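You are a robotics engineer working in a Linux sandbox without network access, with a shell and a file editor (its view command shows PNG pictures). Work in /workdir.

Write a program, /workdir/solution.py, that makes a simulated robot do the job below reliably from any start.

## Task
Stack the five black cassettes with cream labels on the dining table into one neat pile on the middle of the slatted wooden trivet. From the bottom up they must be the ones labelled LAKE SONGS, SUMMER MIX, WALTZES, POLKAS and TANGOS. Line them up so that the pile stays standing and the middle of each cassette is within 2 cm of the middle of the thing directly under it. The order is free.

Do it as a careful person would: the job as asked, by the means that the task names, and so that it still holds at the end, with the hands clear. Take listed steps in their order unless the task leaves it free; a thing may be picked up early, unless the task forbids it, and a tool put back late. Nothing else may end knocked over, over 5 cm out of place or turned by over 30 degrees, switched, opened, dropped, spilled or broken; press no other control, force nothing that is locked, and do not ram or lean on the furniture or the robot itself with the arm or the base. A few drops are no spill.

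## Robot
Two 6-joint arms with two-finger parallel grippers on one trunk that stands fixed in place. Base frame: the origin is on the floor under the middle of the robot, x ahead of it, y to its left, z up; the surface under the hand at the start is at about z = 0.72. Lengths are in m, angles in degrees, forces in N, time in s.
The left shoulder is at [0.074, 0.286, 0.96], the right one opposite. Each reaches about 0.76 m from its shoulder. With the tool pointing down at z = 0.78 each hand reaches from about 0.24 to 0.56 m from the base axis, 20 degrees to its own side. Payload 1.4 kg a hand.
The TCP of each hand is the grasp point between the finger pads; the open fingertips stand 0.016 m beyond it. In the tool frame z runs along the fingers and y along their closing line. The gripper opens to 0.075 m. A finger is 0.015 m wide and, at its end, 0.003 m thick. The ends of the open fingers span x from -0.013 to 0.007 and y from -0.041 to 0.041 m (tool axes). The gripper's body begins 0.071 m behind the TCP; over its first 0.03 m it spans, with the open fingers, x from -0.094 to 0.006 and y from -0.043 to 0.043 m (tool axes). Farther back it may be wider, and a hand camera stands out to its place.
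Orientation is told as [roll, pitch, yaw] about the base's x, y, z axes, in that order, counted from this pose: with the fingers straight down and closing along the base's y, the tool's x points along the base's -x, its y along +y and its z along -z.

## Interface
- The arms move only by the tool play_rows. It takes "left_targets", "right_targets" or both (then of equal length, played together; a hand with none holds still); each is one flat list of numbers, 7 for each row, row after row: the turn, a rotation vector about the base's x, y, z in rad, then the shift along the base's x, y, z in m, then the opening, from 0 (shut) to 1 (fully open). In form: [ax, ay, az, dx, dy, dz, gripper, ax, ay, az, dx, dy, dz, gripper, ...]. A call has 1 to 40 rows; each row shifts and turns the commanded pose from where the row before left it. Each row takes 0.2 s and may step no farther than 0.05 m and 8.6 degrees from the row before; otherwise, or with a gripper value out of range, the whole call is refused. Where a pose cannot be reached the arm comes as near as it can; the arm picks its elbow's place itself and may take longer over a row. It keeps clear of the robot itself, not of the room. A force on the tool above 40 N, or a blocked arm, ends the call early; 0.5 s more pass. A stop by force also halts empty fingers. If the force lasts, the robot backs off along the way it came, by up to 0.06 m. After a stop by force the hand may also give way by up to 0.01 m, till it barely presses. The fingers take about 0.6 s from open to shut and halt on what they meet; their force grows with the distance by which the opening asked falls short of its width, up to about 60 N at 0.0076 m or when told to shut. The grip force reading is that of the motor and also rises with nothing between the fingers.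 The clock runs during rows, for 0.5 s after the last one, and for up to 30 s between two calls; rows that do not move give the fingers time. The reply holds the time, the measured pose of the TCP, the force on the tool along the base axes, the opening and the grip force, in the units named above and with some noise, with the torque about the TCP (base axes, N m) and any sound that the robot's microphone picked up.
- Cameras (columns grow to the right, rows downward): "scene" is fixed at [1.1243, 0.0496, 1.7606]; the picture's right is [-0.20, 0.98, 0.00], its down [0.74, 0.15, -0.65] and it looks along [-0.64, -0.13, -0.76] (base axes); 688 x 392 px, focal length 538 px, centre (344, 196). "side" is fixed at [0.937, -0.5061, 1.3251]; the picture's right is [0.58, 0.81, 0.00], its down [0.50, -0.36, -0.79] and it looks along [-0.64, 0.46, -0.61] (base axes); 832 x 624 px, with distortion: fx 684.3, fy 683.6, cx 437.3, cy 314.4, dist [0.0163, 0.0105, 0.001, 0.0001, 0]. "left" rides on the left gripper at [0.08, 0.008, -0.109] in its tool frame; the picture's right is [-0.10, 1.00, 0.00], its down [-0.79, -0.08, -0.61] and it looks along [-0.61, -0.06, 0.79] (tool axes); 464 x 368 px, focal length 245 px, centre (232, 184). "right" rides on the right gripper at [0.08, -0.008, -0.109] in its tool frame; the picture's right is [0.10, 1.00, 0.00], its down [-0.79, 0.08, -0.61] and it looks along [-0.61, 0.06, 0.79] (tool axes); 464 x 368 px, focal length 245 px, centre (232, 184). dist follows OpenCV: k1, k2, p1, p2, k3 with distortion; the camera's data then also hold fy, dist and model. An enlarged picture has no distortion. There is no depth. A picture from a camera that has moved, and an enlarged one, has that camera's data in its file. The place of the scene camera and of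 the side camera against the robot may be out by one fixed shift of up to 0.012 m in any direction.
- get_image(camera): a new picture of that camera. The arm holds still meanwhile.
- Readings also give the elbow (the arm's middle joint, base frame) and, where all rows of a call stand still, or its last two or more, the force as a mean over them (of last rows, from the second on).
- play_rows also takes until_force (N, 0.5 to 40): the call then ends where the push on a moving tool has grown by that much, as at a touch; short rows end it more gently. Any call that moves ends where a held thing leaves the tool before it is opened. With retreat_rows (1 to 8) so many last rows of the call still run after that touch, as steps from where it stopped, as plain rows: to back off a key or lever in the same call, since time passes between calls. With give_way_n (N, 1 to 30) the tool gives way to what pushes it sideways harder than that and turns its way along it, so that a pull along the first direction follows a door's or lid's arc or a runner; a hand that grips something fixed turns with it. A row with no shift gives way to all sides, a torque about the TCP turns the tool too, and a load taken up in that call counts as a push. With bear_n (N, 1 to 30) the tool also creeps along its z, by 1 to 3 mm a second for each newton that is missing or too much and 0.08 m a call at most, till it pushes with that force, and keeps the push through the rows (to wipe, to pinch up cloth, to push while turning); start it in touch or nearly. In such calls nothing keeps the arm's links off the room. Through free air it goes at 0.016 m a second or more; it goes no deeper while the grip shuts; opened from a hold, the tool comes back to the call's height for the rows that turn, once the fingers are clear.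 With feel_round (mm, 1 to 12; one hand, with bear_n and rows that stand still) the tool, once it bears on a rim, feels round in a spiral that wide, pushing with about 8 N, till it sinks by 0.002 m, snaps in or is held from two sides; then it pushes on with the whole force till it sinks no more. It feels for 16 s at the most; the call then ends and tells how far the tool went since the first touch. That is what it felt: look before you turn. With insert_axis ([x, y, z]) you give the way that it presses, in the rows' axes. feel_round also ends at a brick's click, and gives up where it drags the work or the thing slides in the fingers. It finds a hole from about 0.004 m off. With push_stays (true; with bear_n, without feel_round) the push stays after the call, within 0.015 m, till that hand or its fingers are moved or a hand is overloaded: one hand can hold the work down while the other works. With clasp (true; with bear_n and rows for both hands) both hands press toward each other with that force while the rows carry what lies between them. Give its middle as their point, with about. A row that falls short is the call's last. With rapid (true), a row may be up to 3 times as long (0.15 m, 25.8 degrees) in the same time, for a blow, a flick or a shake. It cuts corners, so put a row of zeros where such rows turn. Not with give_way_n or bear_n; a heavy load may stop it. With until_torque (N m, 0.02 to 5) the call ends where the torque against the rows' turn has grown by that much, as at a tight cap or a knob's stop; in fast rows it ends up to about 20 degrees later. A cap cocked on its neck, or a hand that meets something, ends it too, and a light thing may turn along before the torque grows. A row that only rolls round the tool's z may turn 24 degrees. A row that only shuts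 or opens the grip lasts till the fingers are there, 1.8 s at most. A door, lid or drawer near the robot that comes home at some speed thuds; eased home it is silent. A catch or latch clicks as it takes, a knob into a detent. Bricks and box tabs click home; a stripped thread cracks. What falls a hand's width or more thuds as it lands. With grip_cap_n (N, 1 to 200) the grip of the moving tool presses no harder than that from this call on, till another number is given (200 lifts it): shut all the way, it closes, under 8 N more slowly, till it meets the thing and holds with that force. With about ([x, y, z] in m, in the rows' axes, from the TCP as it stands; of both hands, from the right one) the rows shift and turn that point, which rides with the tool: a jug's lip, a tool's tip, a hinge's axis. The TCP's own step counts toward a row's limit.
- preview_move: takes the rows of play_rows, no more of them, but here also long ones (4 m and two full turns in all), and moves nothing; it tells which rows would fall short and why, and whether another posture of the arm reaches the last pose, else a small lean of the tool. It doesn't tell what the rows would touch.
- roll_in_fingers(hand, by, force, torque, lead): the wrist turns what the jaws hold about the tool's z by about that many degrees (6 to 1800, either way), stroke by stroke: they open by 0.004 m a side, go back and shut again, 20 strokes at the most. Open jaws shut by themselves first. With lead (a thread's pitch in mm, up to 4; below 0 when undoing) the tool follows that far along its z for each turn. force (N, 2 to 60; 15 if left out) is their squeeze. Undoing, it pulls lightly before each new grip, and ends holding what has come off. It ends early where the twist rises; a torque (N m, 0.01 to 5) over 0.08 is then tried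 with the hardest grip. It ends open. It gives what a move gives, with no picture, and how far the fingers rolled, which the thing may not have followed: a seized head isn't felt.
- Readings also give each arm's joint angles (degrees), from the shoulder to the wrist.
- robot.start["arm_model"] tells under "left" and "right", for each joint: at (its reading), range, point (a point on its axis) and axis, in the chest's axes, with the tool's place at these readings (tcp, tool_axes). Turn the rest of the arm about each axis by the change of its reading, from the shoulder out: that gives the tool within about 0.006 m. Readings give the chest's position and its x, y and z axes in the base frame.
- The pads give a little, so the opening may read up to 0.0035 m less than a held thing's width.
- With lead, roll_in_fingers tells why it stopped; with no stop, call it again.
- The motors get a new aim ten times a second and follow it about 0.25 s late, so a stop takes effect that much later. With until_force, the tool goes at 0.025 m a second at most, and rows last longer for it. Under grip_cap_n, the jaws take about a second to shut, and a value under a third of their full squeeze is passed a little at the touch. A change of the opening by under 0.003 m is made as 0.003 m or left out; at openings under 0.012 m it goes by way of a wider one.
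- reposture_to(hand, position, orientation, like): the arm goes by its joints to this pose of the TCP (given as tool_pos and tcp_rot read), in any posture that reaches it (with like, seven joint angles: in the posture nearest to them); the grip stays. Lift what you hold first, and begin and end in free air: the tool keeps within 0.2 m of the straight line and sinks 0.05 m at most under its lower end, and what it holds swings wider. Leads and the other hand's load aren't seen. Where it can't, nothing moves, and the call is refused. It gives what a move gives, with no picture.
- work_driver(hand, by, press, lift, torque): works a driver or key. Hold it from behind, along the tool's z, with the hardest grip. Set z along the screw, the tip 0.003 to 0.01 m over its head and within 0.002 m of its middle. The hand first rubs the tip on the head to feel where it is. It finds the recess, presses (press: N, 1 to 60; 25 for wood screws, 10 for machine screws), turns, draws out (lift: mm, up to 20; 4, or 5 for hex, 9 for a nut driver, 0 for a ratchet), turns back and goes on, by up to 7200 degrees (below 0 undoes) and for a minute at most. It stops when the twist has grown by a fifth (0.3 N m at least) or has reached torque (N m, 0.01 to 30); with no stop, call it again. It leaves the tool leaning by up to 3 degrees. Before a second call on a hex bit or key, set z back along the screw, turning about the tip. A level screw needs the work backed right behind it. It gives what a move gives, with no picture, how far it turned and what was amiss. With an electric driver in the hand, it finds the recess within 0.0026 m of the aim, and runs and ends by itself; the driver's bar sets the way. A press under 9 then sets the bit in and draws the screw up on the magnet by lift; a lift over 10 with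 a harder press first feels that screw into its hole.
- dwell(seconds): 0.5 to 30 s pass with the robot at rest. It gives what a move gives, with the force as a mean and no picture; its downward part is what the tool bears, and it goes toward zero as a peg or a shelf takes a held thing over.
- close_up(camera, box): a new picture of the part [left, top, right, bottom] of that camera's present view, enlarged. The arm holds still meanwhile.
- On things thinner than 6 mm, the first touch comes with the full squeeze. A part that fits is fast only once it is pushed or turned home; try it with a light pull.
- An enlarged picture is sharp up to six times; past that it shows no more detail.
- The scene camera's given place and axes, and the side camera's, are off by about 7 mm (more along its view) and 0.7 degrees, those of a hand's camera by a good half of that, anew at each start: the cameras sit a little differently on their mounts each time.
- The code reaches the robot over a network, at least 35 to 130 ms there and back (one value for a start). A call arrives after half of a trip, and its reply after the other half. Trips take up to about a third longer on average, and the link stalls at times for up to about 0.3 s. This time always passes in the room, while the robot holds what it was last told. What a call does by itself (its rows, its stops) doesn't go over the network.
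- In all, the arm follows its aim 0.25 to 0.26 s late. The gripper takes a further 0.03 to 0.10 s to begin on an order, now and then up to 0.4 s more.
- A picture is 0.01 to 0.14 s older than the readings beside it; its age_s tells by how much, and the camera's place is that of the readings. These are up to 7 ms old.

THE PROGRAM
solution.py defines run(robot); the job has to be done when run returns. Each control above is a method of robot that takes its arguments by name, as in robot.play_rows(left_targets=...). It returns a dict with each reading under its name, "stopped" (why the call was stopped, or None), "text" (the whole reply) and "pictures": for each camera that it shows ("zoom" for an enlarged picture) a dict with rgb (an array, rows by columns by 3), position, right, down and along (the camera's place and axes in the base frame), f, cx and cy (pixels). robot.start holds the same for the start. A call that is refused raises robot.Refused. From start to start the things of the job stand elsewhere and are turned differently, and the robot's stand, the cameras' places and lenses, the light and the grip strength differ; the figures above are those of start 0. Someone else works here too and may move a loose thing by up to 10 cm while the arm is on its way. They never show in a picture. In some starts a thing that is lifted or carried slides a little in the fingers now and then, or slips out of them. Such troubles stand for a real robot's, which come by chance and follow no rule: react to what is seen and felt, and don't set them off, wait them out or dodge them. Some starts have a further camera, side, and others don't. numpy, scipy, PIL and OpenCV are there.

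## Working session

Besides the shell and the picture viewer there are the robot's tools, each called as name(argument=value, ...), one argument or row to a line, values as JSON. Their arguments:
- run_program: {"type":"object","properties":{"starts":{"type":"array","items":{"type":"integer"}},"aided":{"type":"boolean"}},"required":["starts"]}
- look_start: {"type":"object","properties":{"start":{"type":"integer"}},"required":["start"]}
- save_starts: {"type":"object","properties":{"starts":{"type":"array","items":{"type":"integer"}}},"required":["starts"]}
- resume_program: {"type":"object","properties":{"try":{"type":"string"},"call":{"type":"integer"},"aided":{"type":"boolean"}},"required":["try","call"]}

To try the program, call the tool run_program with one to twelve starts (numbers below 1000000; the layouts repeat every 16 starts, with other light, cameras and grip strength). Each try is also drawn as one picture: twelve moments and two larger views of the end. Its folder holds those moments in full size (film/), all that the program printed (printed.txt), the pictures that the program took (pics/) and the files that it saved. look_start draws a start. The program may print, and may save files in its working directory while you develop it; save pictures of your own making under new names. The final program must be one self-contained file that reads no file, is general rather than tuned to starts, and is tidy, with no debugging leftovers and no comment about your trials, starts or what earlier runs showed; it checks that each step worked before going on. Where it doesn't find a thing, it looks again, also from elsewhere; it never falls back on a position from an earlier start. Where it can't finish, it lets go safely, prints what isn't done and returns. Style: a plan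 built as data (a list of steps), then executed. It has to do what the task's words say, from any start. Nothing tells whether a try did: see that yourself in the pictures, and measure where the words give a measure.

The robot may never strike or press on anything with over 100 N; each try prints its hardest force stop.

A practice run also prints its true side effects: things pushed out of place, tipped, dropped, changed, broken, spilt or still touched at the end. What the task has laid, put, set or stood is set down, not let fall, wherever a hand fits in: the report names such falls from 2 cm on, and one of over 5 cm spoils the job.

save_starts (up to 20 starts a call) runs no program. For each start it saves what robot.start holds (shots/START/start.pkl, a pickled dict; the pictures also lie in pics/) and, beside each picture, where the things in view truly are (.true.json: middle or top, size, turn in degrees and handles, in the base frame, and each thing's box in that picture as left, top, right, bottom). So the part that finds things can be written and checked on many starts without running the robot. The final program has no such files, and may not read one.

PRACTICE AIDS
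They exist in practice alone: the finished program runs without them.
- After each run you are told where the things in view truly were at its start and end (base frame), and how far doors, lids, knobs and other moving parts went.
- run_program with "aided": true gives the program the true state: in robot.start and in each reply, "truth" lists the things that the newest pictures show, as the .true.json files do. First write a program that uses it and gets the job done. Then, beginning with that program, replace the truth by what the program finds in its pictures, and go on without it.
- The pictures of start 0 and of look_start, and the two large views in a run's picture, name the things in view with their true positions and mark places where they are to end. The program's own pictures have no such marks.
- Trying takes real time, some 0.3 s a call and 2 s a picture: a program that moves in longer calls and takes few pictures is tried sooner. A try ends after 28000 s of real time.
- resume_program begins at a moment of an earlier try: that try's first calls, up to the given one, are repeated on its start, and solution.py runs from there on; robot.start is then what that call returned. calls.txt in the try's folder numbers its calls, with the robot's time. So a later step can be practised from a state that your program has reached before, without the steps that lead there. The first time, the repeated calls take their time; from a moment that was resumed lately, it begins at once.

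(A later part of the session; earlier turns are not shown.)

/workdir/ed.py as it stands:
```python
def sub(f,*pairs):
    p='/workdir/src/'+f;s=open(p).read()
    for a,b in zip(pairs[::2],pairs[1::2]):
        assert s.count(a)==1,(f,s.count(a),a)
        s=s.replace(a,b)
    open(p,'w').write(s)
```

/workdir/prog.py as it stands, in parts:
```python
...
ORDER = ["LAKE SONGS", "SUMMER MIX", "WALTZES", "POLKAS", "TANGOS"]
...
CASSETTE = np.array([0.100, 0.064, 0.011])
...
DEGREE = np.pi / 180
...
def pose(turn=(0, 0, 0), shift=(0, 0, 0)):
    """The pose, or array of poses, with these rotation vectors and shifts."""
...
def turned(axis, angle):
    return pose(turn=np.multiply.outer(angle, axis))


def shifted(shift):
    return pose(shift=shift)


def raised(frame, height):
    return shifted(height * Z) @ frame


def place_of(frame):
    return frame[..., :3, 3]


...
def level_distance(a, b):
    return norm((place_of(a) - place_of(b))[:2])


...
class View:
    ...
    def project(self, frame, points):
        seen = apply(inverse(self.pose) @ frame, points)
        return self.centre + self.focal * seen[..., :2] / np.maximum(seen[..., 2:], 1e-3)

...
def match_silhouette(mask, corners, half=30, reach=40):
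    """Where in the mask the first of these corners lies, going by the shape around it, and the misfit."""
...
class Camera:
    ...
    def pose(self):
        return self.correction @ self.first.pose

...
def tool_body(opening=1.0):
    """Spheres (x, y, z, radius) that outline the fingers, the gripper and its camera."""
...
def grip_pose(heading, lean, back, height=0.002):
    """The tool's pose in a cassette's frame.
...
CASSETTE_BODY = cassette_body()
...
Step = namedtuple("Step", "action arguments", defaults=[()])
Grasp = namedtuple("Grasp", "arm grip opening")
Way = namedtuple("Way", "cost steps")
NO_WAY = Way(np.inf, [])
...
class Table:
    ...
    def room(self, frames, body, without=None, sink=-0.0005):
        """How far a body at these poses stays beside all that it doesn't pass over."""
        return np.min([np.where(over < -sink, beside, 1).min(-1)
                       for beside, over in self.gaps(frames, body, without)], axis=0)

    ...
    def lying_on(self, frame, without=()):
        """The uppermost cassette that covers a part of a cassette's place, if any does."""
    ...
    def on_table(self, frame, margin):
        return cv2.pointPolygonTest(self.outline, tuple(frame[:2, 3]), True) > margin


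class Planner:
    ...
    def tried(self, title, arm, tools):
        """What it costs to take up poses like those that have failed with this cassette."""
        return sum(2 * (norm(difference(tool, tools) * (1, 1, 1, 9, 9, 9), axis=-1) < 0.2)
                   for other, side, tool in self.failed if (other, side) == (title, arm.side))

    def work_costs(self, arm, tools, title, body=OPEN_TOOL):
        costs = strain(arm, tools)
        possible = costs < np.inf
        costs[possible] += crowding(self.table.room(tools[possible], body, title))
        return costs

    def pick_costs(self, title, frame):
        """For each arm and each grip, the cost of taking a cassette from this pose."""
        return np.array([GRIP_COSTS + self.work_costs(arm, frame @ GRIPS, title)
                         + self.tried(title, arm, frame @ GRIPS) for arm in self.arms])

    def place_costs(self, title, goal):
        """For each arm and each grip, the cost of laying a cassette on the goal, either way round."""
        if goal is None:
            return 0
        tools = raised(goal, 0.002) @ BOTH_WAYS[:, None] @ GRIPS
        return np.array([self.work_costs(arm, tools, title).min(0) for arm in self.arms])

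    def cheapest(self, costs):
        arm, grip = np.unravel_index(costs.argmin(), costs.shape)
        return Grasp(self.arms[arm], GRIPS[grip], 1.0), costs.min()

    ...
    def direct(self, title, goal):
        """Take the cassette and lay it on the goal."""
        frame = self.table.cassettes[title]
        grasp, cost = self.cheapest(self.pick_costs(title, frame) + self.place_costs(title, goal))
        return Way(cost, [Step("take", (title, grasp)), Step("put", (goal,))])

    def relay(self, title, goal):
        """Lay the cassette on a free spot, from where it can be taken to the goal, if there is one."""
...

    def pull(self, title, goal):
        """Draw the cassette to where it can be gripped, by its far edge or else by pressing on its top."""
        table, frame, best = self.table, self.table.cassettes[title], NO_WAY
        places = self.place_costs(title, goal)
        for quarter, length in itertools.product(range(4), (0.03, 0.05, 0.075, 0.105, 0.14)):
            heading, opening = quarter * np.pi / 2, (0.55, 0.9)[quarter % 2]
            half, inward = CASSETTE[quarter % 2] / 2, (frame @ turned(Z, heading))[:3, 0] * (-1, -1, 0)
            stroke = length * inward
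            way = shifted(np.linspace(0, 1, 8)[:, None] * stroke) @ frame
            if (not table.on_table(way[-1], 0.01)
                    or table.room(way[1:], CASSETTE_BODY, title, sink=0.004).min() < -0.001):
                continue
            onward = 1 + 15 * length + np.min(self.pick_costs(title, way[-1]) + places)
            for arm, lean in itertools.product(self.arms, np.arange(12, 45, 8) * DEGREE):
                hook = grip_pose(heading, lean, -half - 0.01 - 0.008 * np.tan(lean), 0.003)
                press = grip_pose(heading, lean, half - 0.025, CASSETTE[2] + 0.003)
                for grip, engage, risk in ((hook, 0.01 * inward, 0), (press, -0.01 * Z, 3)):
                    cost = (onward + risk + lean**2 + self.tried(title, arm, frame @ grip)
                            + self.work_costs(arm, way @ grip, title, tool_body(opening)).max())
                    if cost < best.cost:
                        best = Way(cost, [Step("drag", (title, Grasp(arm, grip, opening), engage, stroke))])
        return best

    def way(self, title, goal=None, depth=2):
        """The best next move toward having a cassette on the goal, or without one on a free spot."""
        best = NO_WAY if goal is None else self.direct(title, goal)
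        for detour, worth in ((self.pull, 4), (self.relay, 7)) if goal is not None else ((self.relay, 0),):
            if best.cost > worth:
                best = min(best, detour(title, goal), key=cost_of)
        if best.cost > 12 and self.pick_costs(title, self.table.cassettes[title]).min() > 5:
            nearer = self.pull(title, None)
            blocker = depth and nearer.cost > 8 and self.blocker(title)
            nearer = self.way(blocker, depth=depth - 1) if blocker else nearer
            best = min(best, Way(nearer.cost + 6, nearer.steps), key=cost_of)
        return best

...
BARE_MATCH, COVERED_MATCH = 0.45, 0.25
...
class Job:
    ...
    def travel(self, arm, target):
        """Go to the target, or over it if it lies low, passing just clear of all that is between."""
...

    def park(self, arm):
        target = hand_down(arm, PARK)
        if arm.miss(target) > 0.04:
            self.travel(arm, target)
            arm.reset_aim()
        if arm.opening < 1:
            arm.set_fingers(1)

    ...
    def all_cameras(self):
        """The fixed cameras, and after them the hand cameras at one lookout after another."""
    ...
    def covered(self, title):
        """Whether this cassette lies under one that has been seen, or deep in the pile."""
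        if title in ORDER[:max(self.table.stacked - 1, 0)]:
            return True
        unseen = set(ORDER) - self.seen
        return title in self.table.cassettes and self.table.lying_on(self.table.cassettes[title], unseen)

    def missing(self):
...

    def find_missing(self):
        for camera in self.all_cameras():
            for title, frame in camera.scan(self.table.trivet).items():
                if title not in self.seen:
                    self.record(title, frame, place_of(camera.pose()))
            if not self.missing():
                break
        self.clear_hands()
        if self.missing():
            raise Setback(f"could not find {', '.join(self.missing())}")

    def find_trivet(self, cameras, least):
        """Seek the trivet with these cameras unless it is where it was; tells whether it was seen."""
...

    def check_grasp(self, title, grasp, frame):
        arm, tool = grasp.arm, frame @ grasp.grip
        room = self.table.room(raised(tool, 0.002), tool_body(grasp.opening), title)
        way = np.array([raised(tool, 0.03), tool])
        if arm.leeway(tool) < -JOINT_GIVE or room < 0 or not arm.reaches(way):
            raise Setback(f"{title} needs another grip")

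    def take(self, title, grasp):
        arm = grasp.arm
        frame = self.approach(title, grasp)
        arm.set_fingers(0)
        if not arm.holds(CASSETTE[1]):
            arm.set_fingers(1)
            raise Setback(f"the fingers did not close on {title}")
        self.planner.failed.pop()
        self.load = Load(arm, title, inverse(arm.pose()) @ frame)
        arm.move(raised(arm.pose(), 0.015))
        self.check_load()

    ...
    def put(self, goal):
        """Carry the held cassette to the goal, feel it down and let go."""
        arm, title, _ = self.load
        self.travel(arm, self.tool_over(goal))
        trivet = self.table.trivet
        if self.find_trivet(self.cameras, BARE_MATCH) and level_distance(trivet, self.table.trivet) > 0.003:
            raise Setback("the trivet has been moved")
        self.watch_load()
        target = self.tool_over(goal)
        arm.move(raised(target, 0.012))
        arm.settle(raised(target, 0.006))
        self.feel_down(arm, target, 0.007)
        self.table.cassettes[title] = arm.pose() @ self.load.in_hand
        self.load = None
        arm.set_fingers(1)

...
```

run_program(
  starts=[4,12,43,46,47,35,55,40],
)

```text
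start 4: the program ran to its end; ended at 511 s after 464 calls; force stops 0; side effects: none; picture: runs/022_start4/film.png
truly, at the start (base frame, m): cassette middle [0.546, 0.268, 0.725], turned -90.0 degrees; slatted trivet middle [0.67, -0.052, 0.724], turned -137.0 degrees; cassette middle [0.542, -0.27, 0.725], turned -90.0 degrees; cassette middle [0.378, 0.098, 0.725], turned -90.0 degrees; cassette middle [0.477, -0.023, 0.725], turned -90.0 degrees; cassette middle [0.402, -0.201, 0.725], turned -90.0 degrees
truly, at the end (base frame, m): cassette middle [0.674, -0.05, 0.733], turned -160.0 degrees; slatted trivet middle [0.67, -0.052, 0.724], turned -137.0 degrees; cassette middle [0.676, -0.05, 0.744], turned -161.0 degrees; cassette middle [0.678, -0.049, 0.755], turned -161.0 degrees; cassette middle [0.68, -0.047, 0.766], turned -159.0 degrees; cassette middle [0.68, -0.047, 0.777], turned -158.0 degrees
drag: LAKE SONGS is not where it was
put: test drop
put: test drop
All five cassettes are stacked.

start 12: the program ran to its end; ended at 632 s after 562 calls; force stops 0; side effects: none; picture: runs/022_start12/film.png
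truly, at the start (base frame, m): cassette middle [0.605, 0.268, 0.725], turned -90.0 degrees; slatted trivet middle [0.66, 0.016, 0.724], turned 32.0 degrees; cassette middle [0.544, -0.21, 0.725], turned -90.0 degrees; cassette middle [0.399, 0.235, 0.725], turned -90.0 degrees; cassette middle [0.37, 0.054, 0.725], turned -90.0 degrees; cassette middle [0.39, -0.084, 0.725], turned -90.0 degrees
truly, at the end (base frame, m): cassette middle [0.659, 0.015, 0.733], turned 0.0 degrees; slatted trivet middle [0.66, 0.016, 0.724], turned 32.0 degrees; cassette middle [0.661, 0.015, 0.744], turned 180.0 degrees; cassette middle [0.663, 0.014, 0.755], turned -2.0 degrees; cassette middle [0.662, 0.012, 0.766], turned -1.0 degrees; cassette middle [0.661, 0.012, 0.777], turned -1.0 degrees
put: test drop
put: test drop
put: test drop
take: the left arm was stopped: stopped in row 4 (left hand): the held thing left the tool; the commanded pose is now the measured one
put: test drop
take: TANGOS is not where it was
put: test drop
All five cassettes are stacked.

start 43: the program ran to its end; ended at 431 s after 386 calls; force stops 0; side effects: none; picture: runs/022_start43/film.png
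truly, at the start (base frame, m): cassette middle [0.49, 0.254, 0.725], turned -90.0 degrees; slatted trivet middle [0.595, -0.01, 0.724], turned -157.0 degrees; cassette middle [0.554, -0.275, 0.725], turned -90.0 degrees; cassette middle [0.356, 0.143, 0.725], turned -90.0 degrees; cassette middle [0.42, -0.113, 0.725], turned -90.0 degrees; cassette middle [0.466, -0.253, 0.725], turned -90.0 degrees
truly, at the end (base frame, m): cassette middle [0.593, -0.011, 0.733], turned 4.0 degrees; slatted trivet middle [0.595, -0.01, 0.724], turned -157.0 degrees; cassette middle [0.598, -0.011, 0.744], turned 6.0 degrees; cassette middle [0.597, -0.011, 0.755], turned -174.0 degrees; cassette middle [0.597, -0.011, 0.766], turned -174.0 degrees; cassette middle [0.6, -0.009, 0.777], turned -175.0 degrees
take: SUMMER MIX is not where it was
put: test drop
put: test drop
put: test drop
All five cassettes are stacked.

start 46: the program ran to its end; ended at 469 s after 394 calls; force stops 0; side effects: none; picture: runs/022_start46/film.png
truly, at the start (base frame, m): cassette middle [0.446, 0.194, 0.725], turned -90.0 degrees; slatted trivet middle [0.557, -0.05, 0.724], turned -131.0 degrees; cassette middle [0.531, -0.322, 0.725], turned -90.0 degrees; cassette middle [0.359, 0.148, 0.725], turned -90.0 degrees; cassette middle [0.327, -0.032, 0.725], turned -90.0 degrees; cassette middle [0.414, -0.184, 0.725], turned -90.0 degrees
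truly, at the end (base frame, m): cassette middle [0.558, -0.053, 0.733], turned -5.0 degrees; slatted trivet middle [0.557, -0.05, 0.724], turned -131.0 degrees; cassette middle [0.56, -0.052, 0.744], turned -5.0 degrees; cassette middle [0.564, -0.051, 0.755], turned 174.0 degrees; cassette middle [0.561, -0.051, 0.766], turned 175.0 degrees; cassette middle [0.56, -0.053, 0.777], turned 175.0 degrees
take: SUMMER MIX is not where it was
put: test drop
put: test drop
put: the right arm was stopped: stopped in row 12 (right hand): the held thing left the tool; the commanded pose is now the measured one
put: test drop
All five cassettes are stacked.

start 47: the program ran to its end; ended at 405 s after 342 calls; force stops 0; side effects: none; picture: runs/022_start47/film.png
truly, at the start (base frame, m): cassette middle [0.544, 0.32, 0.725], turned -90.0 degrees; slatted trivet middle [0.593, -0.115, 0.724], turned -26.0 degrees; cassette middle [0.511, -0.294, 0.725], turned -90.0 degrees; cassette middle [0.409, 0.136, 0.725], turned -90.0 degrees; cassette middle [0.328, -0.012, 0.725], turned -90.0 degrees; cassette middle [0.399, -0.137, 0.725], turned -90.0 degrees
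truly, at the end (base frame, m): cassette middle [0.594, -0.113, 0.733], turned 154.0 degrees; slatted trivet middle [0.593, -0.115, 0.724], turned -26.0 degrees; cassette middle [0.594, -0.115, 0.744], turned 154.0 degrees; cassette middle [0.597, -0.114, 0.755], turned 154.0 degrees; cassette middle [0.596, -0.114, 0.766], turned 154.0 degrees; cassette middle [0.597, -0.114, 0.777], turned 153.0 degrees
put: test drop
put: test drop
put: test drop
All five cassettes are stacked.

start 35: the program ran to its end; ended at 418 s after 374 calls; force stops 0; side effects: none; picture: runs/022_start35/film.png
truly, at the start (base frame, m): cassette middle [0.43, 0.256, 0.725], turned -90.0 degrees; slatted trivet middle [0.555, -0.043, 0.724], turned 99.0 degrees; cassette middle [0.523, -0.389, 0.725], turned -90.0 degrees; cassette middle [0.311, 0.169, 0.725], turned -90.0 degrees; cassette middle [0.311, -0.024, 0.725], turned -90.0 degrees; cassette middle [0.331, -0.3, 0.725], turned -90.0 degrees
truly, at the end (base frame, m): cassette middle [0.559, -0.044, 0.733], turned -11.0 degrees; slatted trivet middle [0.555, -0.043, 0.724], turned 99.0 degrees; cassette middle [0.561, -0.043, 0.744], turned -11.0 degrees; cassette middle [0.56, -0.044, 0.755], turned 169.0 degrees; cassette middle [0.561, -0.044, 0.766], turned 169.0 degrees; cassette middle [0.562, -0.043, 0.777], turned -10.0 degrees
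put: test drop
put: test drop
put: test drop
put: test drop
All five cassettes are stacked.

start 55: the program ran to its end; ended at 561 s after 449 calls; force stops 0; side effects: none; picture: runs/022_start55/film.png
truly, at the start (base frame, m): cassette middle [0.583, 0.26, 0.725], turned -90.0 degrees; slatted trivet middle [0.682, 0.013, 0.724], turned 144.0 degrees; cassette middle [0.613, -0.299, 0.725], turned -90.0 degrees; cassette middle [0.482, 0.097, 0.725], turned -90.0 degrees; cassette middle [0.392, -0.065, 0.725], turned -90.0 degrees; cassette middle [0.421, -0.268, 0.725], turned -90.0 degrees
truly, at the end (base frame, m): cassette middle [0.685, 0.013, 0.733], turned -25.0 degrees; slatted trivet middle [0.682, 0.013, 0.724], turned 144.0 degrees; cassette middle [0.688, 0.013, 0.744], turned 153.0 degrees; cassette middle [0.688, 0.013, 0.755], turned -29.0 degrees; cassette middle [0.69, 0.015, 0.766], turned -30.0 degrees; cassette middle [0.688, 0.012, 0.777], turned -30.0 degrees
put: test drop
put: test drop
put: test drop
All five cassettes are stacked.

start 40: the program ran to its end; ended at 430 s after 371 calls; force stops 0; side effects: none; picture: runs/022_start40/film.png
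truly, at the start (base frame, m): cassette middle [0.563, 0.244, 0.725], turned -90.0 degrees; slatted trivet middle [0.561, -0.067, 0.724], turned -14.0 degrees; cassette middle [0.478, -0.334, 0.725], turned -90.0 degrees; cassette middle [0.265, 0.08, 0.725], turned -90.0 degrees; cassette middle [0.411, -0.09, 0.725], turned -90.0 degrees; cassette middle [0.278, -0.242, 0.725], turned -90.0 degrees
truly, at the end (base frame, m): cassette middle [0.562, -0.073, 0.733], turned -15.0 degrees; slatted trivet middle [0.561, -0.067, 0.724], turned -14.0 degrees; cassette middle [0.565, -0.076, 0.744], turned -10.0 degrees; cassette middle [0.567, -0.072, 0.755], turned 171.0 degrees; cassette middle [0.567, -0.072, 0.766], turned 171.0 degrees; cassette middle [0.565, -0.073, 0.777], turned 171.0 degrees
put: test drop
put: test drop
take: POLKAS is not where it was
put: the right arm was stopped: stopped in row 13 (right hand): the held thing left the tool; the commanded pose is now the measured one
All five cassettes are stacked.
```

```bash
cd /workdir && grep -E "FORCE|BLIND|PREVIEW|Error|misfit 0.0[3-9]" runs/022*/dev.txt | cut -c1-200; cat runs/022*/dev.txt | grep travel | awk '{print $3}' | sort | uniq -c; grep -h " record" runs/022*/dev.txt | awk '$NF>3' | cut -c1-140; grep -h "held seen" runs/02[12]*/dev.txt | awk '$4<1.7' | cut -c1-120
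```

```text
    456 0
104       record LAKE SONGS [0. 0. 0.]mm [0. 0. 0.]deg [626.   79.8 737.7] 6.3
172       record SUMMER MIX [0. 0. 0.]mm [ 0. -0.  0.]deg [640.1 -42.2 746.5] 10.7
265       record WALTZES [0. 0. 0.]mm [ 0. -0. -0.]deg [575.5  68.8 746.2] 18.6
378       record POLKAS [0. 0. 0.]mm [-0.  0. -0.]deg [562.   22.1 751.5] 22.1
493       record TANGOS [0. 0. 0.]mm [0. 0. 0.]deg [553.7  -6.1 737.1] 5.9
495       record TANGOS [0. 0. 0.]mm [0. 0. 0.]deg [553.7  -6.1 737. ] 5.9
529       record TANGOS [0. 0. 0.]mm [-0. -0. -0.]deg [553.5  -6.  736.8] 6.0
182       record WALTZES [0. 0. 0.]mm [0. 0. 0.]deg [457.9  24.5 736.6] 9.3
343       record TANGOS [0. 0. 0.]mm [ 0. -0.  0.]deg [ 508.8 -198.5  732.9] 7.0
253       record SUMMER MIX [0. 0. 0.]mm [-0.  0. -0.]deg [ 644.  -124.5  742.9] 14.4
429       record TANGOS [0. 0. 0.]mm [-0.  0. -0.]deg [ 578.9 -111.3  731.9] 5.8
434       record TANGOS [0. 0. 0.]mm [-0.  0. -0.]deg [ 583.1 -111.4  736.3] 6.0
143       record WALTZES [0. 0. 0.]mm [ 0. -0.  0.]deg [490.7 -60.9 751.6] 20.8
159       record WALTZES [0. 0. 0.]mm [ 0. -0. -0.]deg [490.4 -62.1 749.9] 20.7
260       record POLKAS [0. 0. 0.]mm [ 0.  0. -0.]deg [465.3 -98.7 752.7] 22.5
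195       record WALTZES [0. 0. 0.]mm [-0.  0.  0.]deg [542.6  49.6 735.8] 8.7
260       record POLKAS [0. 0. 0.]mm [ 0.  0. -0.]deg [478.3 -74.3 736.5] 4.8
320       record TANGOS [0. 0. 0.]mm [0. 0. 0.]deg [568.7 -98.  740.3] 10.3
322       record TANGOS [0. 0. 0.]mm [-0. -0.  0.]deg [568.6 -98.  740. ] 10.3
354       record TANGOS [0. 0. 0.]mm [ 0. -0. -0.]deg [568.6 -98.  740.1] 10.3
168       record WALTZES [0. 0. 0.]mm [ 0.  0. -0.]deg [514.6  25.8 736.4] 5.8
236       record POLKAS [0. 0. 0.]mm [-0. -0. -0.]deg [475.2 -38.7 753.5] 24.5
331       record TANGOS [0. 0. 0.]mm [-0. -0.  0.]deg [ 480.  -108.6  750.7] 25.2
333       record TANGOS [0. 0. 0.]mm [ 0. -0. -0.]deg [ 479.9 -108.5  750.6] 25.2
364       record TANGOS [0. 0. 0.]mm [-0. -0.  0.]deg [ 477.3 -111.6  745.5] 18.1
151       record SUMMER MIX [0. 0. 0.]mm [-0. -0. -0.]deg [ 560.9 -171.9  742.3] 12.6
253       record POLKAS [0. 0. 0.]mm [0. 0. 0.]deg [474.  -60.8 735.2] 4.8
315       record TANGOS [0. 0. 0.]mm [ 0. -0.  0.]deg [ 486.5 -159.   736. ] 7.3
191       record SUMMER MIX [0. 0. 0.]mm [-0.  0.  0.]deg [626.1 -30.3 735. ] 9.2
264       record WALTZES [0. 0. 0.]mm [ 0. -0. -0.]deg [613.2  55.4 749.4] 20.4
416       record TANGOS [0. 0. 0.]mm [-0.  0. -0.]deg [626.7 -30.7 734.9] 8.7
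76    held seen 0.82 [-0.1 -2.3  0.5]mm [ 0.2 -0.2  0.2]deg
111    held seen 0.78 [ 0.6 -1.8  3.7]mm [ 0.2 -0.3  0.4]deg
205    held seen 0.88 [ 0.5 -1.4 -0.1]mm [ 0.3 -0.   0.1]deg
338    held seen 0.74 [ 0.1 -0.3  0. ]mm [ 0.3 -0.1  0.3]deg
179    held seen 0.61 [ 1.2 -0.9 -1.7]mm [ 0.1  0.2 -0.1]deg
308    held seen 0 None
99    held seen 0.89 [ 1.7  0.7 -3.6]mm [ 0.1 -0.3 -0.2]deg
226    held seen 0.99 [ 1.4 -1.5 -2.5]mm [ 0.6 -0.6 -0.5]deg
396    held seen 0.79 [-0.7 -1.8  0.6]mm [ 0.3 -0.4  0.1]deg
550    held seen 1.0 [-0.9 -1.7 -1.9]mm [ 0.4  0.1 -0.1]deg
99    held seen 0.75 [ 1.2  0.6 -0.9]mm [-0.   0.1  0.2]deg
131    held seen 0.65 [-0.9 -1.  -1.8]mm [-0.8 -0.3  0.2]deg
201    held seen 0.64 [-0.2  0.1  0.7]mm [-0.2 -0.4  0.2]deg
270    held seen 0.63 [-0.4 -0.9 -1.8]mm [-0.4 -0.3  0.2]deg
363    held seen 0.56 [-1.3 -0.  -1.5]mm [-0.4 -0.2  0.6]deg
134    held seen 0 None
451    held seen 0.93 [2.8 0.6 0.1]mm [-0.5  0.9  0.9]deg
63    held seen 0 None
97    held seen 0 None
177    held seen 0 None
210    held seen 0 None
297    held seen 0 None
360    held seen 0 None
121    held seen 0.73 [-0.4  0.5 -0.4]mm [-0.3 -0.2  0.1]deg
286    held seen 0.74 [-0.7  1.  -0.2]mm [ 0.  -0.1 -0. ]deg
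351    held seen 0.84 [-0.6  0.4  0.4]mm [ 0.  -0.1  0.1]deg
382    held seen 0.67 [-0.4 -0.4 -1. ]mm [ 0.  -0.  -0.1]deg
64    held seen 0 None
99    held seen 0.85 [1.1 3.  0.8]mm [ 0.3  0.1 -0.1]deg
169    held seen 0.85 [ 0.1 -1.  -1. ]mm [ 0.   0.3 -0.3]deg
331    held seen 0.87 [ 0.3 -0.6  0. ]mm [ 0.3  0.3 -0.1]deg
85    held seen 0.75 [ 2.2  2.5 -5.3]mm [0.4 0.3 0. ]deg
141    held seen 0 None
281    held seen 0 None
```

View /workdir/runs/022_start40/film.png

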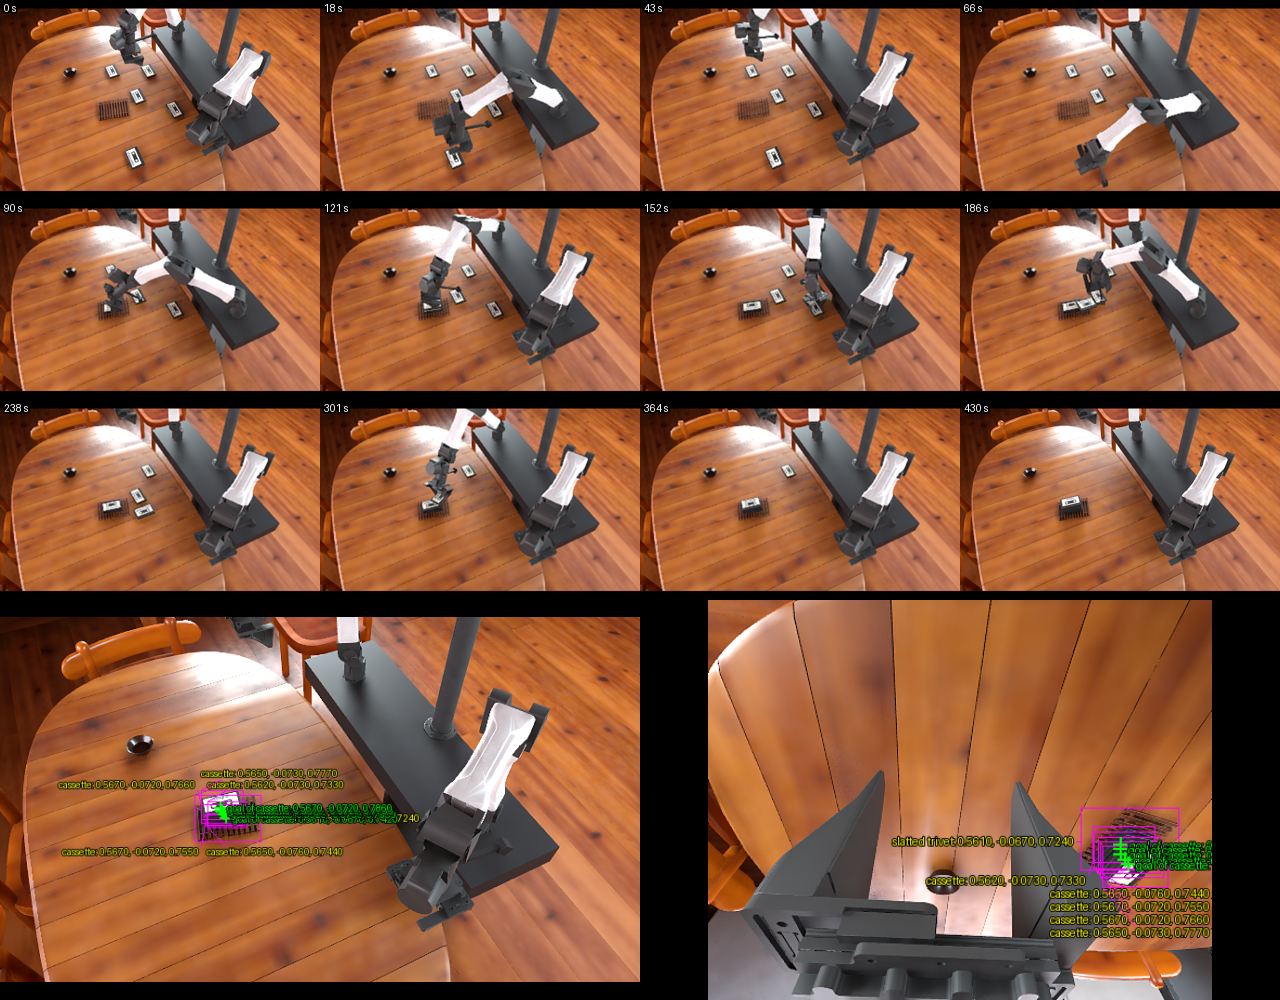

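```bash
cd /workdir && cp -r src keep/src_022 && cat > final.sh <<'E'
#!/bin/bash
cd /workdir; cat $(ls src/[0-9]*.py | grep -v 90_dev) | grep -v '# DEV$' > final.py; python3 -c "import final" && awk 'length>110{print FILENAME": "FNR": "length}' final.py; wc -l final.py
E
chmod +x final.sh && ./final.sh; python3 -m pyflakes final.py 2>&1 | head; python3 - <<'E'
import ast,re
s=open('/workdir/final.py').read();t=ast.parse(s)
names=set()
for n in ast.walk(t):
    if isinstance(n,(ast.FunctionDef,ast.ClassDef)):names.add(n.name)
    if isinstance(n,ast.Name) and isinstance(n.ctx,ast.Store):names.add(n.id)
    if isinstance(n,ast.Attribute) and isinstance(n.ctx,ast.Store):names.add(n.attr)
    if isinstance(n,ast.arg):names.add(n.arg)
print([n for n in names if len(re.findall(r'\b'+n+r'\b',s))<2])
E
sed -n 25,50p final.py; sed -n 112,130p final.py; awk 'length>104{print FNR": "$0}' final.py
```

```text
final.py: 1326: 114
1421 final.py
python3.13: No module named pyflakes
['run']
WINDOW_HALF, WINDOW_Y, WINDOW_ROUND = (0.02845, 0.00855), -0.00265, 0.0042
HUB_X, HUB_RADIUS = 0.020, 0.0059
TITLE_Y = 0.017
TRIVET = np.array([0.164, 0.120, 0.008])
SLAT_PITCH, SLAT_GAP, SLAT_DEPTH = 0.0142, 0.0064, 0.0025
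ROD_Y, ROD_WIDTH = 0.040, 0.005

# The titles as they stand on the labels, one character for each square millimetre.
LETTERING = {
    "LAKE SONGS": """
        ................................................................................
        .........#......##....##...#....#........##.....##.....#...#.....##......#......
        .......####...#####.#####..#..#####....#####..######.###.####..#####...#####....
        ......##..##.##..#.##..#..##.##...#...##...#..#...##.#.##..##..#...##.##...#....
        ......#...#.##...#..#.##..#..##...#....#...#.##....#...##..##.##...#..##...#....
        ......#.....#...##....####....###......###...##....#...#...#..##.......###......
        ......#.....#...##....####...##..........###.##....#..##...#..##..###....###....
        ......#.....#...##....##.#..##........#...##.##...##..##...#..##...##.#...##....
        ....#####..###.###.#..#..##.###...##..#...##.##..##...##...#.####..####...##....
        ....##..###.###..######...#########...#####...####....##...###..#####.#####.....
        ..................................................................##............
        .................................................................###............
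        .................................................................#.#............
        .................................................................##.............
        .................................................................#..............
        ................................................................................
        ....................##..##...##...#...#..##......##....#..###...................
        ....................##..##...#...##...#..#...###.##....#....###.................
        ....................#...##..##...##...#..##...##.##...##.#...##.................
        ....................#...##..##..###...#.####..#####..##..#...##.................
        ....................#....###.###.##...###.######..####....####..................
        .............................................##.................................
        ............................................###.................................
        ............................................###.................................
        ............................................##..................................
        ............................................#...................................
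        ................................................................................
    """,
}


class Setback(Exception):
    """A step did not work out; the job looks again and plans anew."""


416:     """Where in the mask the first of these corners lies, going by the shape around it, and the misfit."""
554:     upper = [(0.004, 0.046, -0.025), (0.004, 0.05, -0.05), (-0.04, 0.044, -0.025), (-0.065, 0.044, -0.05)]
628:         tips, misfits = zip(*[match_silhouette(moved, view.project(tool, finger)) for finger in fingers])
984:         spots = (np.reshape(places, (-1, 1, 4, 4)) @ turned(Z, np.arange(4) * np.pi / 4)).reshape(-1, 4, 4)
1010:         """Draw the cassette to where it can be gripped, by its far edge or else by pressing on its top."""
1029:                         best = Way(cost, [Step("drag", (title, Grasp(arm, grip, opening), engage, stroke))])
1035:         for detour, worth in ((self.pull, 4), (self.relay, 7)) if goal is not None else ((self.relay, 0),):
1183:         if not self.find_trivet(self.all_cameras(), BARE_MATCH if table.trivet is None else COVERED_MATCH):
1206:         return title in self.table.cassettes and self.table.lying_on(self.table.cassettes[title], unseen)
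1326:         self.travel(arm, raised(frame @ shifted(max(0.07 - place_of(grip) @ behind, 0.02) * behind) @ grip, 0.07))
1380:         if self.find_trivet(self.cameras, BARE_MATCH) and level_distance(trivet, self.table.trivet) > 0.003:
```

```bash
cd /workdir && OMP_NUM_THREADS=1 python3 plansim.py | sed 's/ ([0-9]*s)//' > /tmp/before.txt; cat > /tmp/e.py <<'E'
import sys;sys.path.insert(0,'/workdir')
from ed import sub
sub('30_vision.py',
'"""Where in the mask the first of these corners lies, going by the shape around it, and the misfit."""',
'"""Where in the mask the first corner lies, going by the shape around it, and the misfit."""')
sub('40_arm.py',
'''    upper = [(0.004, 0.046, -0.025), (0.004, 0.05, -0.05), (-0.04, 0.044, -0.025), (-0.065, 0.044, -0.05)]
''','''    upper = 0.001 * np.array([(4, 46, -25), (4, 50, -50), (-40, 44, -25), (-65, 44, -50)])
''',
'''        tips, misfits = zip(*[match_silhouette(moved, view.project(tool, finger)) for finger in fingers])
''','''        matches = [match_silhouette(moved, view.project(tool, finger)) for finger in fingers]
        tips, misfits = zip(*matches)
''')
s=open('/workdir/src/50_plan.py').read()
a=s.index('    def pull(self');b=s.index('    def way(self')
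sub('50_plan.py',
s[a:b],
'''    def pull(self, title, goal):
        """Draw the cassette along one of its axes to where it can be gripped."""
        table, frame, best = self.table, self.table.cassettes[title], NO_WAY
        places = self.place_costs(title, goal)
        for quarter, length in itertools.product(range(4), (0.03, 0.05, 0.075, 0.105, 0.14)):
            inward = (frame @ turned(Z, quarter * np.pi / 2))[:3, 0] * (-1, -1, 0)
            way = shifted(np.linspace(0, length, 8)[:, None] * inward) @ frame
            if (not table.on_table(way[-1], 0.01)
                    or table.room(way[1:], CASSETTE_BODY, title, sink=0.004).min() < -0.001):
                continue
            onward = 1 + 15 * length + np.min(self.pick_costs(title, way[-1]) + places)
            for grasp, engage, cost in self.pull_grasps(quarter, inward):
                arm, tools = grasp.arm, way @ grasp.grip
                cost += (onward + self.tried(title, arm, tools[0])
                         + self.work_costs(arm, tools, title, tool_body(grasp.opening)).max())
                if cost < best.cost:
                    best = Way(cost, [Step("drag", (title, grasp, engage, length * inward))])
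        return best

    def pull_grasps(self, quarter, inward):
        """Fingertips behind the far edge or over the top, their shift into touch, and the cost."""
        heading, half = quarter * np.pi / 2, CASSETTE[quarter % 2] / 2
        opening = (0.55, 0.9)[quarter % 2]
        for arm, lean in itertools.product(self.arms, np.arange(12, 45, 8) * DEGREE):
            hook = grip_pose(heading, lean, -half - 0.01 - 0.008 * np.tan(lean), 0.003)
            press = grip_pose(heading, lean, half - 0.025, CASSETTE[2] + 0.003)
            yield Grasp(arm, hook, opening), 0.01 * inward, lean**2
            yield Grasp(arm, press, opening), -0.01 * Z, lean**2 + 3

''',
'''        spots = (np.reshape(places, (-1, 1, 4, 4)) @ turned(Z, np.arange(4) * np.pi / 4)).reshape(-1, 4, 4)
''','''        headings = turned(Z, np.arange(4) * np.pi / 4)
        spots = (np.reshape(places, (-1, 1, 4, 4)) @ headings).reshape(-1, 4, 4)
''',
'''        best = NO_WAY if goal is None else self.direct(title, goal)
        for detour, worth in ((self.pull, 4), (self.relay, 7)) if goal is not None else ((self.relay, 0),):
            if best.cost > worth:
                best = min(best, detour(title, goal), key=cost_of)
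''','''        if goal is None:
            best = self.relay(title, None)
        else:
            best = self.direct(title, goal)
            for detour, worth in ((self.pull, 4), (self.relay, 7)):
                if best.cost > worth:
                    best = min(best, detour(title, goal), key=cost_of)
''')
sub('60_job.py',
'''        if not self.find_trivet(self.all_cameras(), BARE_MATCH if table.trivet is None else COVERED_MATCH):
''','''        least = BARE_MATCH if table.trivet is None else COVERED_MATCH
        if not self.find_trivet(self.all_cameras(), least):
''',
'''        if title in ORDER[:max(self.table.stacked - 1, 0)]:
            return True
        unseen = set(ORDER) - self.seen
        return title in self.table.cassettes and self.table.lying_on(self.table.cassettes[title], unseen)
''','''        table, unseen = self.table, set(ORDER) - self.seen
        if title in ORDER[:max(table.stacked - 1, 0)]:
            return True
        return title in table.cassettes and table.lying_on(table.cassettes[title], unseen)
''',
'''        self.travel(arm, raised(frame @ shifted(max(0.07 - place_of(grip) @ behind, 0.02) * behind) @ grip, 0.07))
''','''        lookout = shifted(max(0.07 - place_of(grip) @ behind, 0.02) * behind) @ grip
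        self.travel(arm, raised(frame @ lookout, 0.07))
''',
'''        trivet = self.table.trivet
        if self.find_trivet(self.cameras, BARE_MATCH) and level_distance(trivet, self.table.trivet) > 0.003:
''','''        trivet = self.table.trivet
        self.find_trivet(self.cameras, BARE_MATCH)
        if level_distance(trivet, self.table.trivet) > 0.003:
''',
'''    def check_grasp(self, title, grasp, frame):
''','''    def check_grasp(self, title, grasp, frame):
        """Make sure that the grasp is still within reach and has room at the cassette's new pose."""
''',
'''    def take(self, title, grasp):
''','''    def take(self, title, grasp):
        """Grip a cassette, lift it a little and see that it has come along."""
''',
'''    def park(self, arm):
''','''    def park(self, arm):
        """Take the open hand up and to its side."""
''',
'''    def find_missing(self):
''','''    def find_missing(self):
        """Search the whole table, from one viewpoint after another."""
''')
E
python3 /tmp/e.py && ./build.sh && ./final.sh && OMP_NUM_THREADS=1 python3 plansim.py | sed 's/ ([0-9]*s)//' > /tmp/after.txt; diff /tmp/before.txt /tmp/after.txt && echo same; wc -l /tmp/after.txt; grep -c FAIL /tmp/after.txt; grep -n "dev(\|Spy\|DEV\|open(" final.py; cp prog.py solution.py; rm -f state*.pkl dev.txt
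```

```text
1439 final.py
same
48 /tmp/after.txt
0
```

run_program(
  starts=[100,101,102,103,104,105,106,107,108,109,110,111],
)

```text
start 100: the program ran to its end; ended at 342 s after 272 calls; force stops 0; side effects: none; picture: runs/023_start100/film.png
truly, at the start (base frame, m): cassette middle [0.546, 0.268, 0.725], turned -90.0 degrees; slatted trivet middle [0.67, -0.052, 0.724], turned -137.0 degrees; cassette middle [0.542, -0.27, 0.725], turned -90.0 degrees; cassette middle [0.378, 0.098, 0.725], turned -90.0 degrees; cassette middle [0.477, -0.023, 0.725], turned -90.0 degrees; cassette middle [0.402, -0.201, 0.725], turned -90.0 degrees
truly, at the end (base frame, m): cassette middle [0.674, -0.05, 0.733], turned -160.0 degrees; slatted trivet middle [0.67, -0.052, 0.724], turned -137.0 degrees; cassette middle [0.676, -0.05, 0.744], turned -160.0 degrees; cassette middle [0.678, -0.049, 0.755], turned -160.0 degrees; cassette middle [0.675, -0.05, 0.766], turned -159.0 degrees; cassette middle [0.673, -0.05, 0.777], turned -159.0 degrees
All five cassettes are stacked.

start 101: the program ran to its end; ended at 303 s after 243 calls; force stops 0; side effects: none; picture: runs/023_start101/film.png
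truly, at the start (base frame, m): cassette middle [0.561, 0.255, 0.725], turned -90.0 degrees; slatted trivet middle [0.556, 0.018, 0.724], turned 178.0 degrees; cassette middle [0.551, -0.26, 0.725], turned -90.0 degrees; cassette middle [0.31, 0.182, 0.725], turned -90.0 degrees; cassette middle [0.312, 0.018, 0.725], turned -90.0 degrees; cassette middle [0.418, -0.218, 0.725], turned -90.0 degrees
truly, at the end (base frame, m): cassette middle [0.556, 0.016, 0.733], turned 0.0 degrees; slatted trivet middle [0.556, 0.018, 0.724], turned 178.0 degrees; cassette middle [0.555, 0.017, 0.744], turned 0.0 degrees; cassette middle [0.556, 0.013, 0.755], turned 0.0 degrees; cassette middle [0.556, 0.013, 0.766], turned 0.0 degrees; cassette middle [0.557, 0.016, 0.777], turned 180.0 degrees
take: SUMMER MIX is not where it was
All five cassettes are stacked.

start 102: the program ran to its end; ended at 312 s after 253 calls; force stops 0; side effects: none; picture: runs/023_start102/film.png
truly, at the start (base frame, m): cassette middle [0.513, 0.223, 0.725], turned -90.0 degrees; slatted trivet middle [0.584, -0.04, 0.724], turned -171.0 degrees; cassette middle [0.491, -0.257, 0.725], turned -90.0 degrees; cassette middle [0.326, 0.143, 0.725], turned -90.0 degrees; cassette middle [0.431, 0.03, 0.725], turned -90.0 degrees; cassette middle [0.404, -0.199, 0.725], turned -90.0 degrees
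truly, at the end (base frame, m): cassette middle [0.585, -0.043, 0.733], turned -4.0 degrees; slatted trivet middle [0.584, -0.04, 0.724], turned -171.0 degrees; cassette middle [0.585, -0.042, 0.744], turned 176.0 degrees; cassette middle [0.585, -0.043, 0.755], turned 176.0 degrees; cassette middle [0.586, -0.042, 0.766], turned 176.0 degrees; cassette middle [0.585, -0.041, 0.777], turned 176.0 degrees
take: WALTZES is not where it was
All five cassettes are stacked.

start 103: the program ran to its end; ended at 401 s after 333 calls; force stops 0; side effects: none; picture: runs/023_start103/film.png
truly, at the start (base frame, m): cassette middle [0.583, 0.26, 0.725], turned -90.0 degrees; slatted trivet middle [0.682, 0.013, 0.724], turned 144.0 degrees; cassette middle [0.613, -0.299, 0.725], turned -90.0 degrees; cassette middle [0.482, 0.097, 0.725], turned -90.0 degrees; cassette middle [0.392, -0.065, 0.725], turned -90.0 degrees; cassette middle [0.421, -0.268, 0.725], turned -90.0 degrees
truly, at the end (base frame, m): cassette middle [0.684, 0.011, 0.733], turned -25.0 degrees; slatted trivet middle [0.682, 0.013, 0.724], turned 144.0 degrees; cassette middle [0.687, 0.01, 0.744], turned 155.0 degrees; cassette middle [0.686, 0.011, 0.755], turned -25.0 degrees; cassette middle [0.689, 0.011, 0.766], turned -25.0 degrees; cassette middle [0.685, 0.011, 0.777], turned -25.0 degrees
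drag: LAKE SONGS is not where it was
All five cassettes are stacked.

start 104: the program ran to its end; ended at 288 s after 244 calls; force stops 0; side effects: none; picture: runs/023_start104/film.png
truly, at the start (base frame, m): cassette middle [0.563, 0.244, 0.725], turned -90.0 degrees; slatted trivet middle [0.561, -0.067, 0.724], turned -14.0 degrees; cassette middle [0.478, -0.334, 0.725], turned -90.0 degrees; cassette middle [0.265, 0.08, 0.725], turned -90.0 degrees; cassette middle [0.411, -0.09, 0.725], turned -90.0 degrees; cassette middle [0.278, -0.242, 0.725], turned -90.0 degrees
truly, at the end (base frame, m): cassette middle [0.56, -0.068, 0.733], turned -10.0 degrees; slatted trivet middle [0.561, -0.067, 0.724], turned -14.0 degrees; cassette middle [0.56, -0.068, 0.744], turned -10.0 degrees; cassette middle [0.56, -0.067, 0.755], turned 170.0 degrees; cassette middle [0.56, -0.066, 0.766], turned 170.0 degrees; cassette middle [0.559, -0.067, 0.777], turned -10.0 degrees
take: POLKAS is not where it was
All five cassettes are stacked.

start 105: the program ran to its end; ended at 320 s after 256 calls; force stops 0; side effects: none; picture: runs/023_start105/film.png
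truly, at the start (base frame, m): cassette middle [0.565, 0.215, 0.725], turned -90.0 degrees; slatted trivet middle [0.573, -0.042, 0.724], turned 86.0 degrees; cassette middle [0.468, -0.323, 0.725], turned -90.0 degrees; cassette middle [0.322, 0.162, 0.725], turned -90.0 degrees; cassette middle [0.425, 0.045, 0.725], turned -90.0 degrees; cassette middle [0.343, -0.229, 0.725], turned -90.0 degrees
truly, at the end (base frame, m): cassette middle [0.574, -0.045, 0.733], turned 0.0 degrees; slatted trivet middle [0.573, -0.042, 0.724], turned 86.0 degrees; cassette middle [0.576, -0.044, 0.744], turned 0.0 degrees; cassette middle [0.577, -0.044, 0.755], turned 180.0 degrees; cassette middle [0.579, -0.045, 0.766], turned 180.0 degrees; cassette middle [0.577, -0.044, 0.777], turned 180.0 degrees
put: the right arm was stopped: stopped in row 6 (right hand): the held thing left the tool; the commanded pose is now the measured one
put: the right arm was stopped: stopped in row 7 (right hand): the held thing left the tool; the commanded pose is now the measured one
All five cassettes are stacked.

start 106: the program ran to its end; ended at 274 s after 222 calls; force stops 0; side effects: none; picture: runs/023_start106/film.png
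truly, at the start (base frame, m): cassette middle [0.531, 0.243, 0.725], turned -90.0 degrees; slatted trivet middle [0.59, -0.068, 0.724], turned -159.0 degrees; cassette middle [0.447, -0.328, 0.725], turned -90.0 degrees; cassette middle [0.404, 0.224, 0.725], turned -90.0 degrees; cassette middle [0.297, -0.087, 0.725], turned -90.0 degrees; cassette middle [0.303, -0.252, 0.725], turned -90.0 degrees
truly, at the end (base frame, m): cassette middle [0.59, -0.068, 0.733], turned -10.0 degrees; slatted trivet middle [0.59, -0.068, 0.724], turned -159.0 degrees; cassette middle [0.592, -0.067, 0.744], turned -10.0 degrees; cassette middle [0.592, -0.068, 0.755], turned 170.0 degrees; cassette middle [0.593, -0.067, 0.766], turned 170.0 degrees; cassette middle [0.593, -0.068, 0.777], turned 170.0 degrees
All five cassettes are stacked.

start 107: the program ran to its end; ended at 286 s after 228 calls; force stops 0; side effects: none; picture: runs/023_start107/film.png
truly, at the start (base frame, m): cassette middle [0.49, 0.254, 0.725], turned -90.0 degrees; slatted trivet middle [0.595, -0.01, 0.724], turned -157.0 degrees; cassette middle [0.554, -0.275, 0.725], turned -90.0 degrees; cassette middle [0.356, 0.143, 0.725], turned -90.0 degrees; cassette middle [0.42, -0.113, 0.725], turned -90.0 degrees; cassette middle [0.466, -0.253, 0.725], turned -90.0 degrees
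truly, at the end (base frame, m): cassette middle [0.595, -0.012, 0.733], turned 5.0 degrees; slatted trivet middle [0.595, -0.01, 0.724], turned -157.0 degrees; cassette middle [0.593, -0.012, 0.744], turned -175.0 degrees; cassette middle [0.595, -0.01, 0.755], turned -175.0 degrees; cassette middle [0.597, -0.01, 0.766], turned -176.0 degrees; cassette middle [0.595, -0.009, 0.777], turned -176.0 degrees
All five cassettes are stacked.

start 108: the program ran to its end; ended at 310 s after 241 calls; force stops 0; side effects: none; picture: runs/023_start108/film.png
truly, at the start (base frame, m): cassette middle [0.605, 0.268, 0.725], turned -90.0 degrees; slatted trivet middle [0.66, 0.016, 0.724], turned 32.0 degrees; cassette middle [0.544, -0.21, 0.725], turned -90.0 degrees; cassette middle [0.399, 0.235, 0.725], turned -90.0 degrees; cassette middle [0.37, 0.054, 0.725], turned -90.0 degrees; cassette middle [0.39, -0.084, 0.725], turned -90.0 degrees
truly, at the end (base frame, m): cassette middle [0.654, 0.015, 0.733], turned 0.0 degrees; slatted trivet middle [0.66, 0.016, 0.724], turned 32.0 degrees; cassette middle [0.653, 0.013, 0.744], turned -180.0 degrees; cassette middle [0.655, 0.011, 0.755], turned 0.0 degrees; cassette middle [0.654, 0.013, 0.766], turned 0.0 degrees; cassette middle [0.655, 0.013, 0.777], turned 0.0 degrees
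All five cassettes are stacked.

start 109: the program ran to its end; ended at 318 s after 249 calls; force stops 0; side effects: none; picture: runs/023_start109/film.png
truly, at the start (base frame, m): cassette middle [0.55, 0.324, 0.725], turned -90.0 degrees; slatted trivet middle [0.593, -0.013, 0.724], turned -163.0 degrees; cassette middle [0.615, -0.34, 0.725], turned -90.0 degrees; cassette middle [0.423, 0.146, 0.725], turned -90.0 degrees; cassette middle [0.393, -0.017, 0.725], turned -90.0 degrees; cassette middle [0.403, -0.139, 0.725], turned -90.0 degrees
truly, at the end (base frame, m): cassette middle [0.595, -0.012, 0.733], turned 180.0 degrees; slatted trivet middle [0.593, -0.013, 0.724], turned -163.0 degrees; cassette middle [0.595, -0.012, 0.744], turned 0.0 degrees; cassette middle [0.597, -0.011, 0.755], turned -180.0 degrees; cassette middle [0.597, -0.01, 0.766], turned -180.0 degrees; cassette middle [0.596, -0.01, 0.777], turned -179.0 degrees
All five cassettes are stacked.

start 110: the program ran to its end; ended at 288 s after 255 calls; force stops 0; side effects: none; picture: runs/023_start110/film.png
truly, at the start (base frame, m): cassette middle [0.446, 0.194, 0.725], turned -90.0 degrees; slatted trivet middle [0.557, -0.05, 0.724], turned -131.0 degrees; cassette middle [0.531, -0.322, 0.725], turned -90.0 degrees; cassette middle [0.359, 0.148, 0.725], turned -90.0 degrees; cassette middle [0.327, -0.032, 0.725], turned -90.0 degrees; cassette middle [0.414, -0.184, 0.725], turned -90.0 degrees
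truly, at the end (base frame, m): cassette middle [0.554, -0.053, 0.733], turned -5.0 degrees; slatted trivet middle [0.557, -0.05, 0.724], turned -131.0 degrees; cassette middle [0.555, -0.053, 0.744], turned -5.0 degrees; cassette middle [0.554, -0.051, 0.755], turned 176.0 degrees; cassette middle [0.555, -0.05, 0.766], turned 176.0 degrees; cassette middle [0.557, -0.051, 0.777], turned 176.0 degrees
take: LAKE SONGS is not where it was
All five cassettes are stacked.

start 111: the program ran to its end; ended at 351 s after 289 calls; force stops 0; side effects: none; picture: runs/023_start111/film.png
truly, at the start (base frame, m): cassette middle [0.544, 0.32, 0.725], turned -90.0 degrees; slatted trivet middle [0.593, -0.115, 0.724], turned -26.0 degrees; cassette middle [0.511, -0.294, 0.725], turned -90.0 degrees; cassette middle [0.409, 0.136, 0.725], turned -90.0 degrees; cassette middle [0.328, -0.012, 0.725], turned -90.0 degrees; cassette middle [0.399, -0.137, 0.725], turned -90.0 degrees
truly, at the end (base frame, m): cassette middle [0.595, -0.114, 0.733], turned 155.0 degrees; slatted trivet middle [0.593, -0.115, 0.724], turned -26.0 degrees; cassette middle [0.597, -0.114, 0.744], turned 155.0 degrees; cassette middle [0.597, -0.112, 0.755], turned 156.0 degrees; cassette middle [0.598, -0.113, 0.766], turned 157.0 degrees; cassette middle [0.599, -0.114, 0.777], turned 157.0 degrees
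take: SUMMER MIX is not where it was
All five cassettes are stacked.
```

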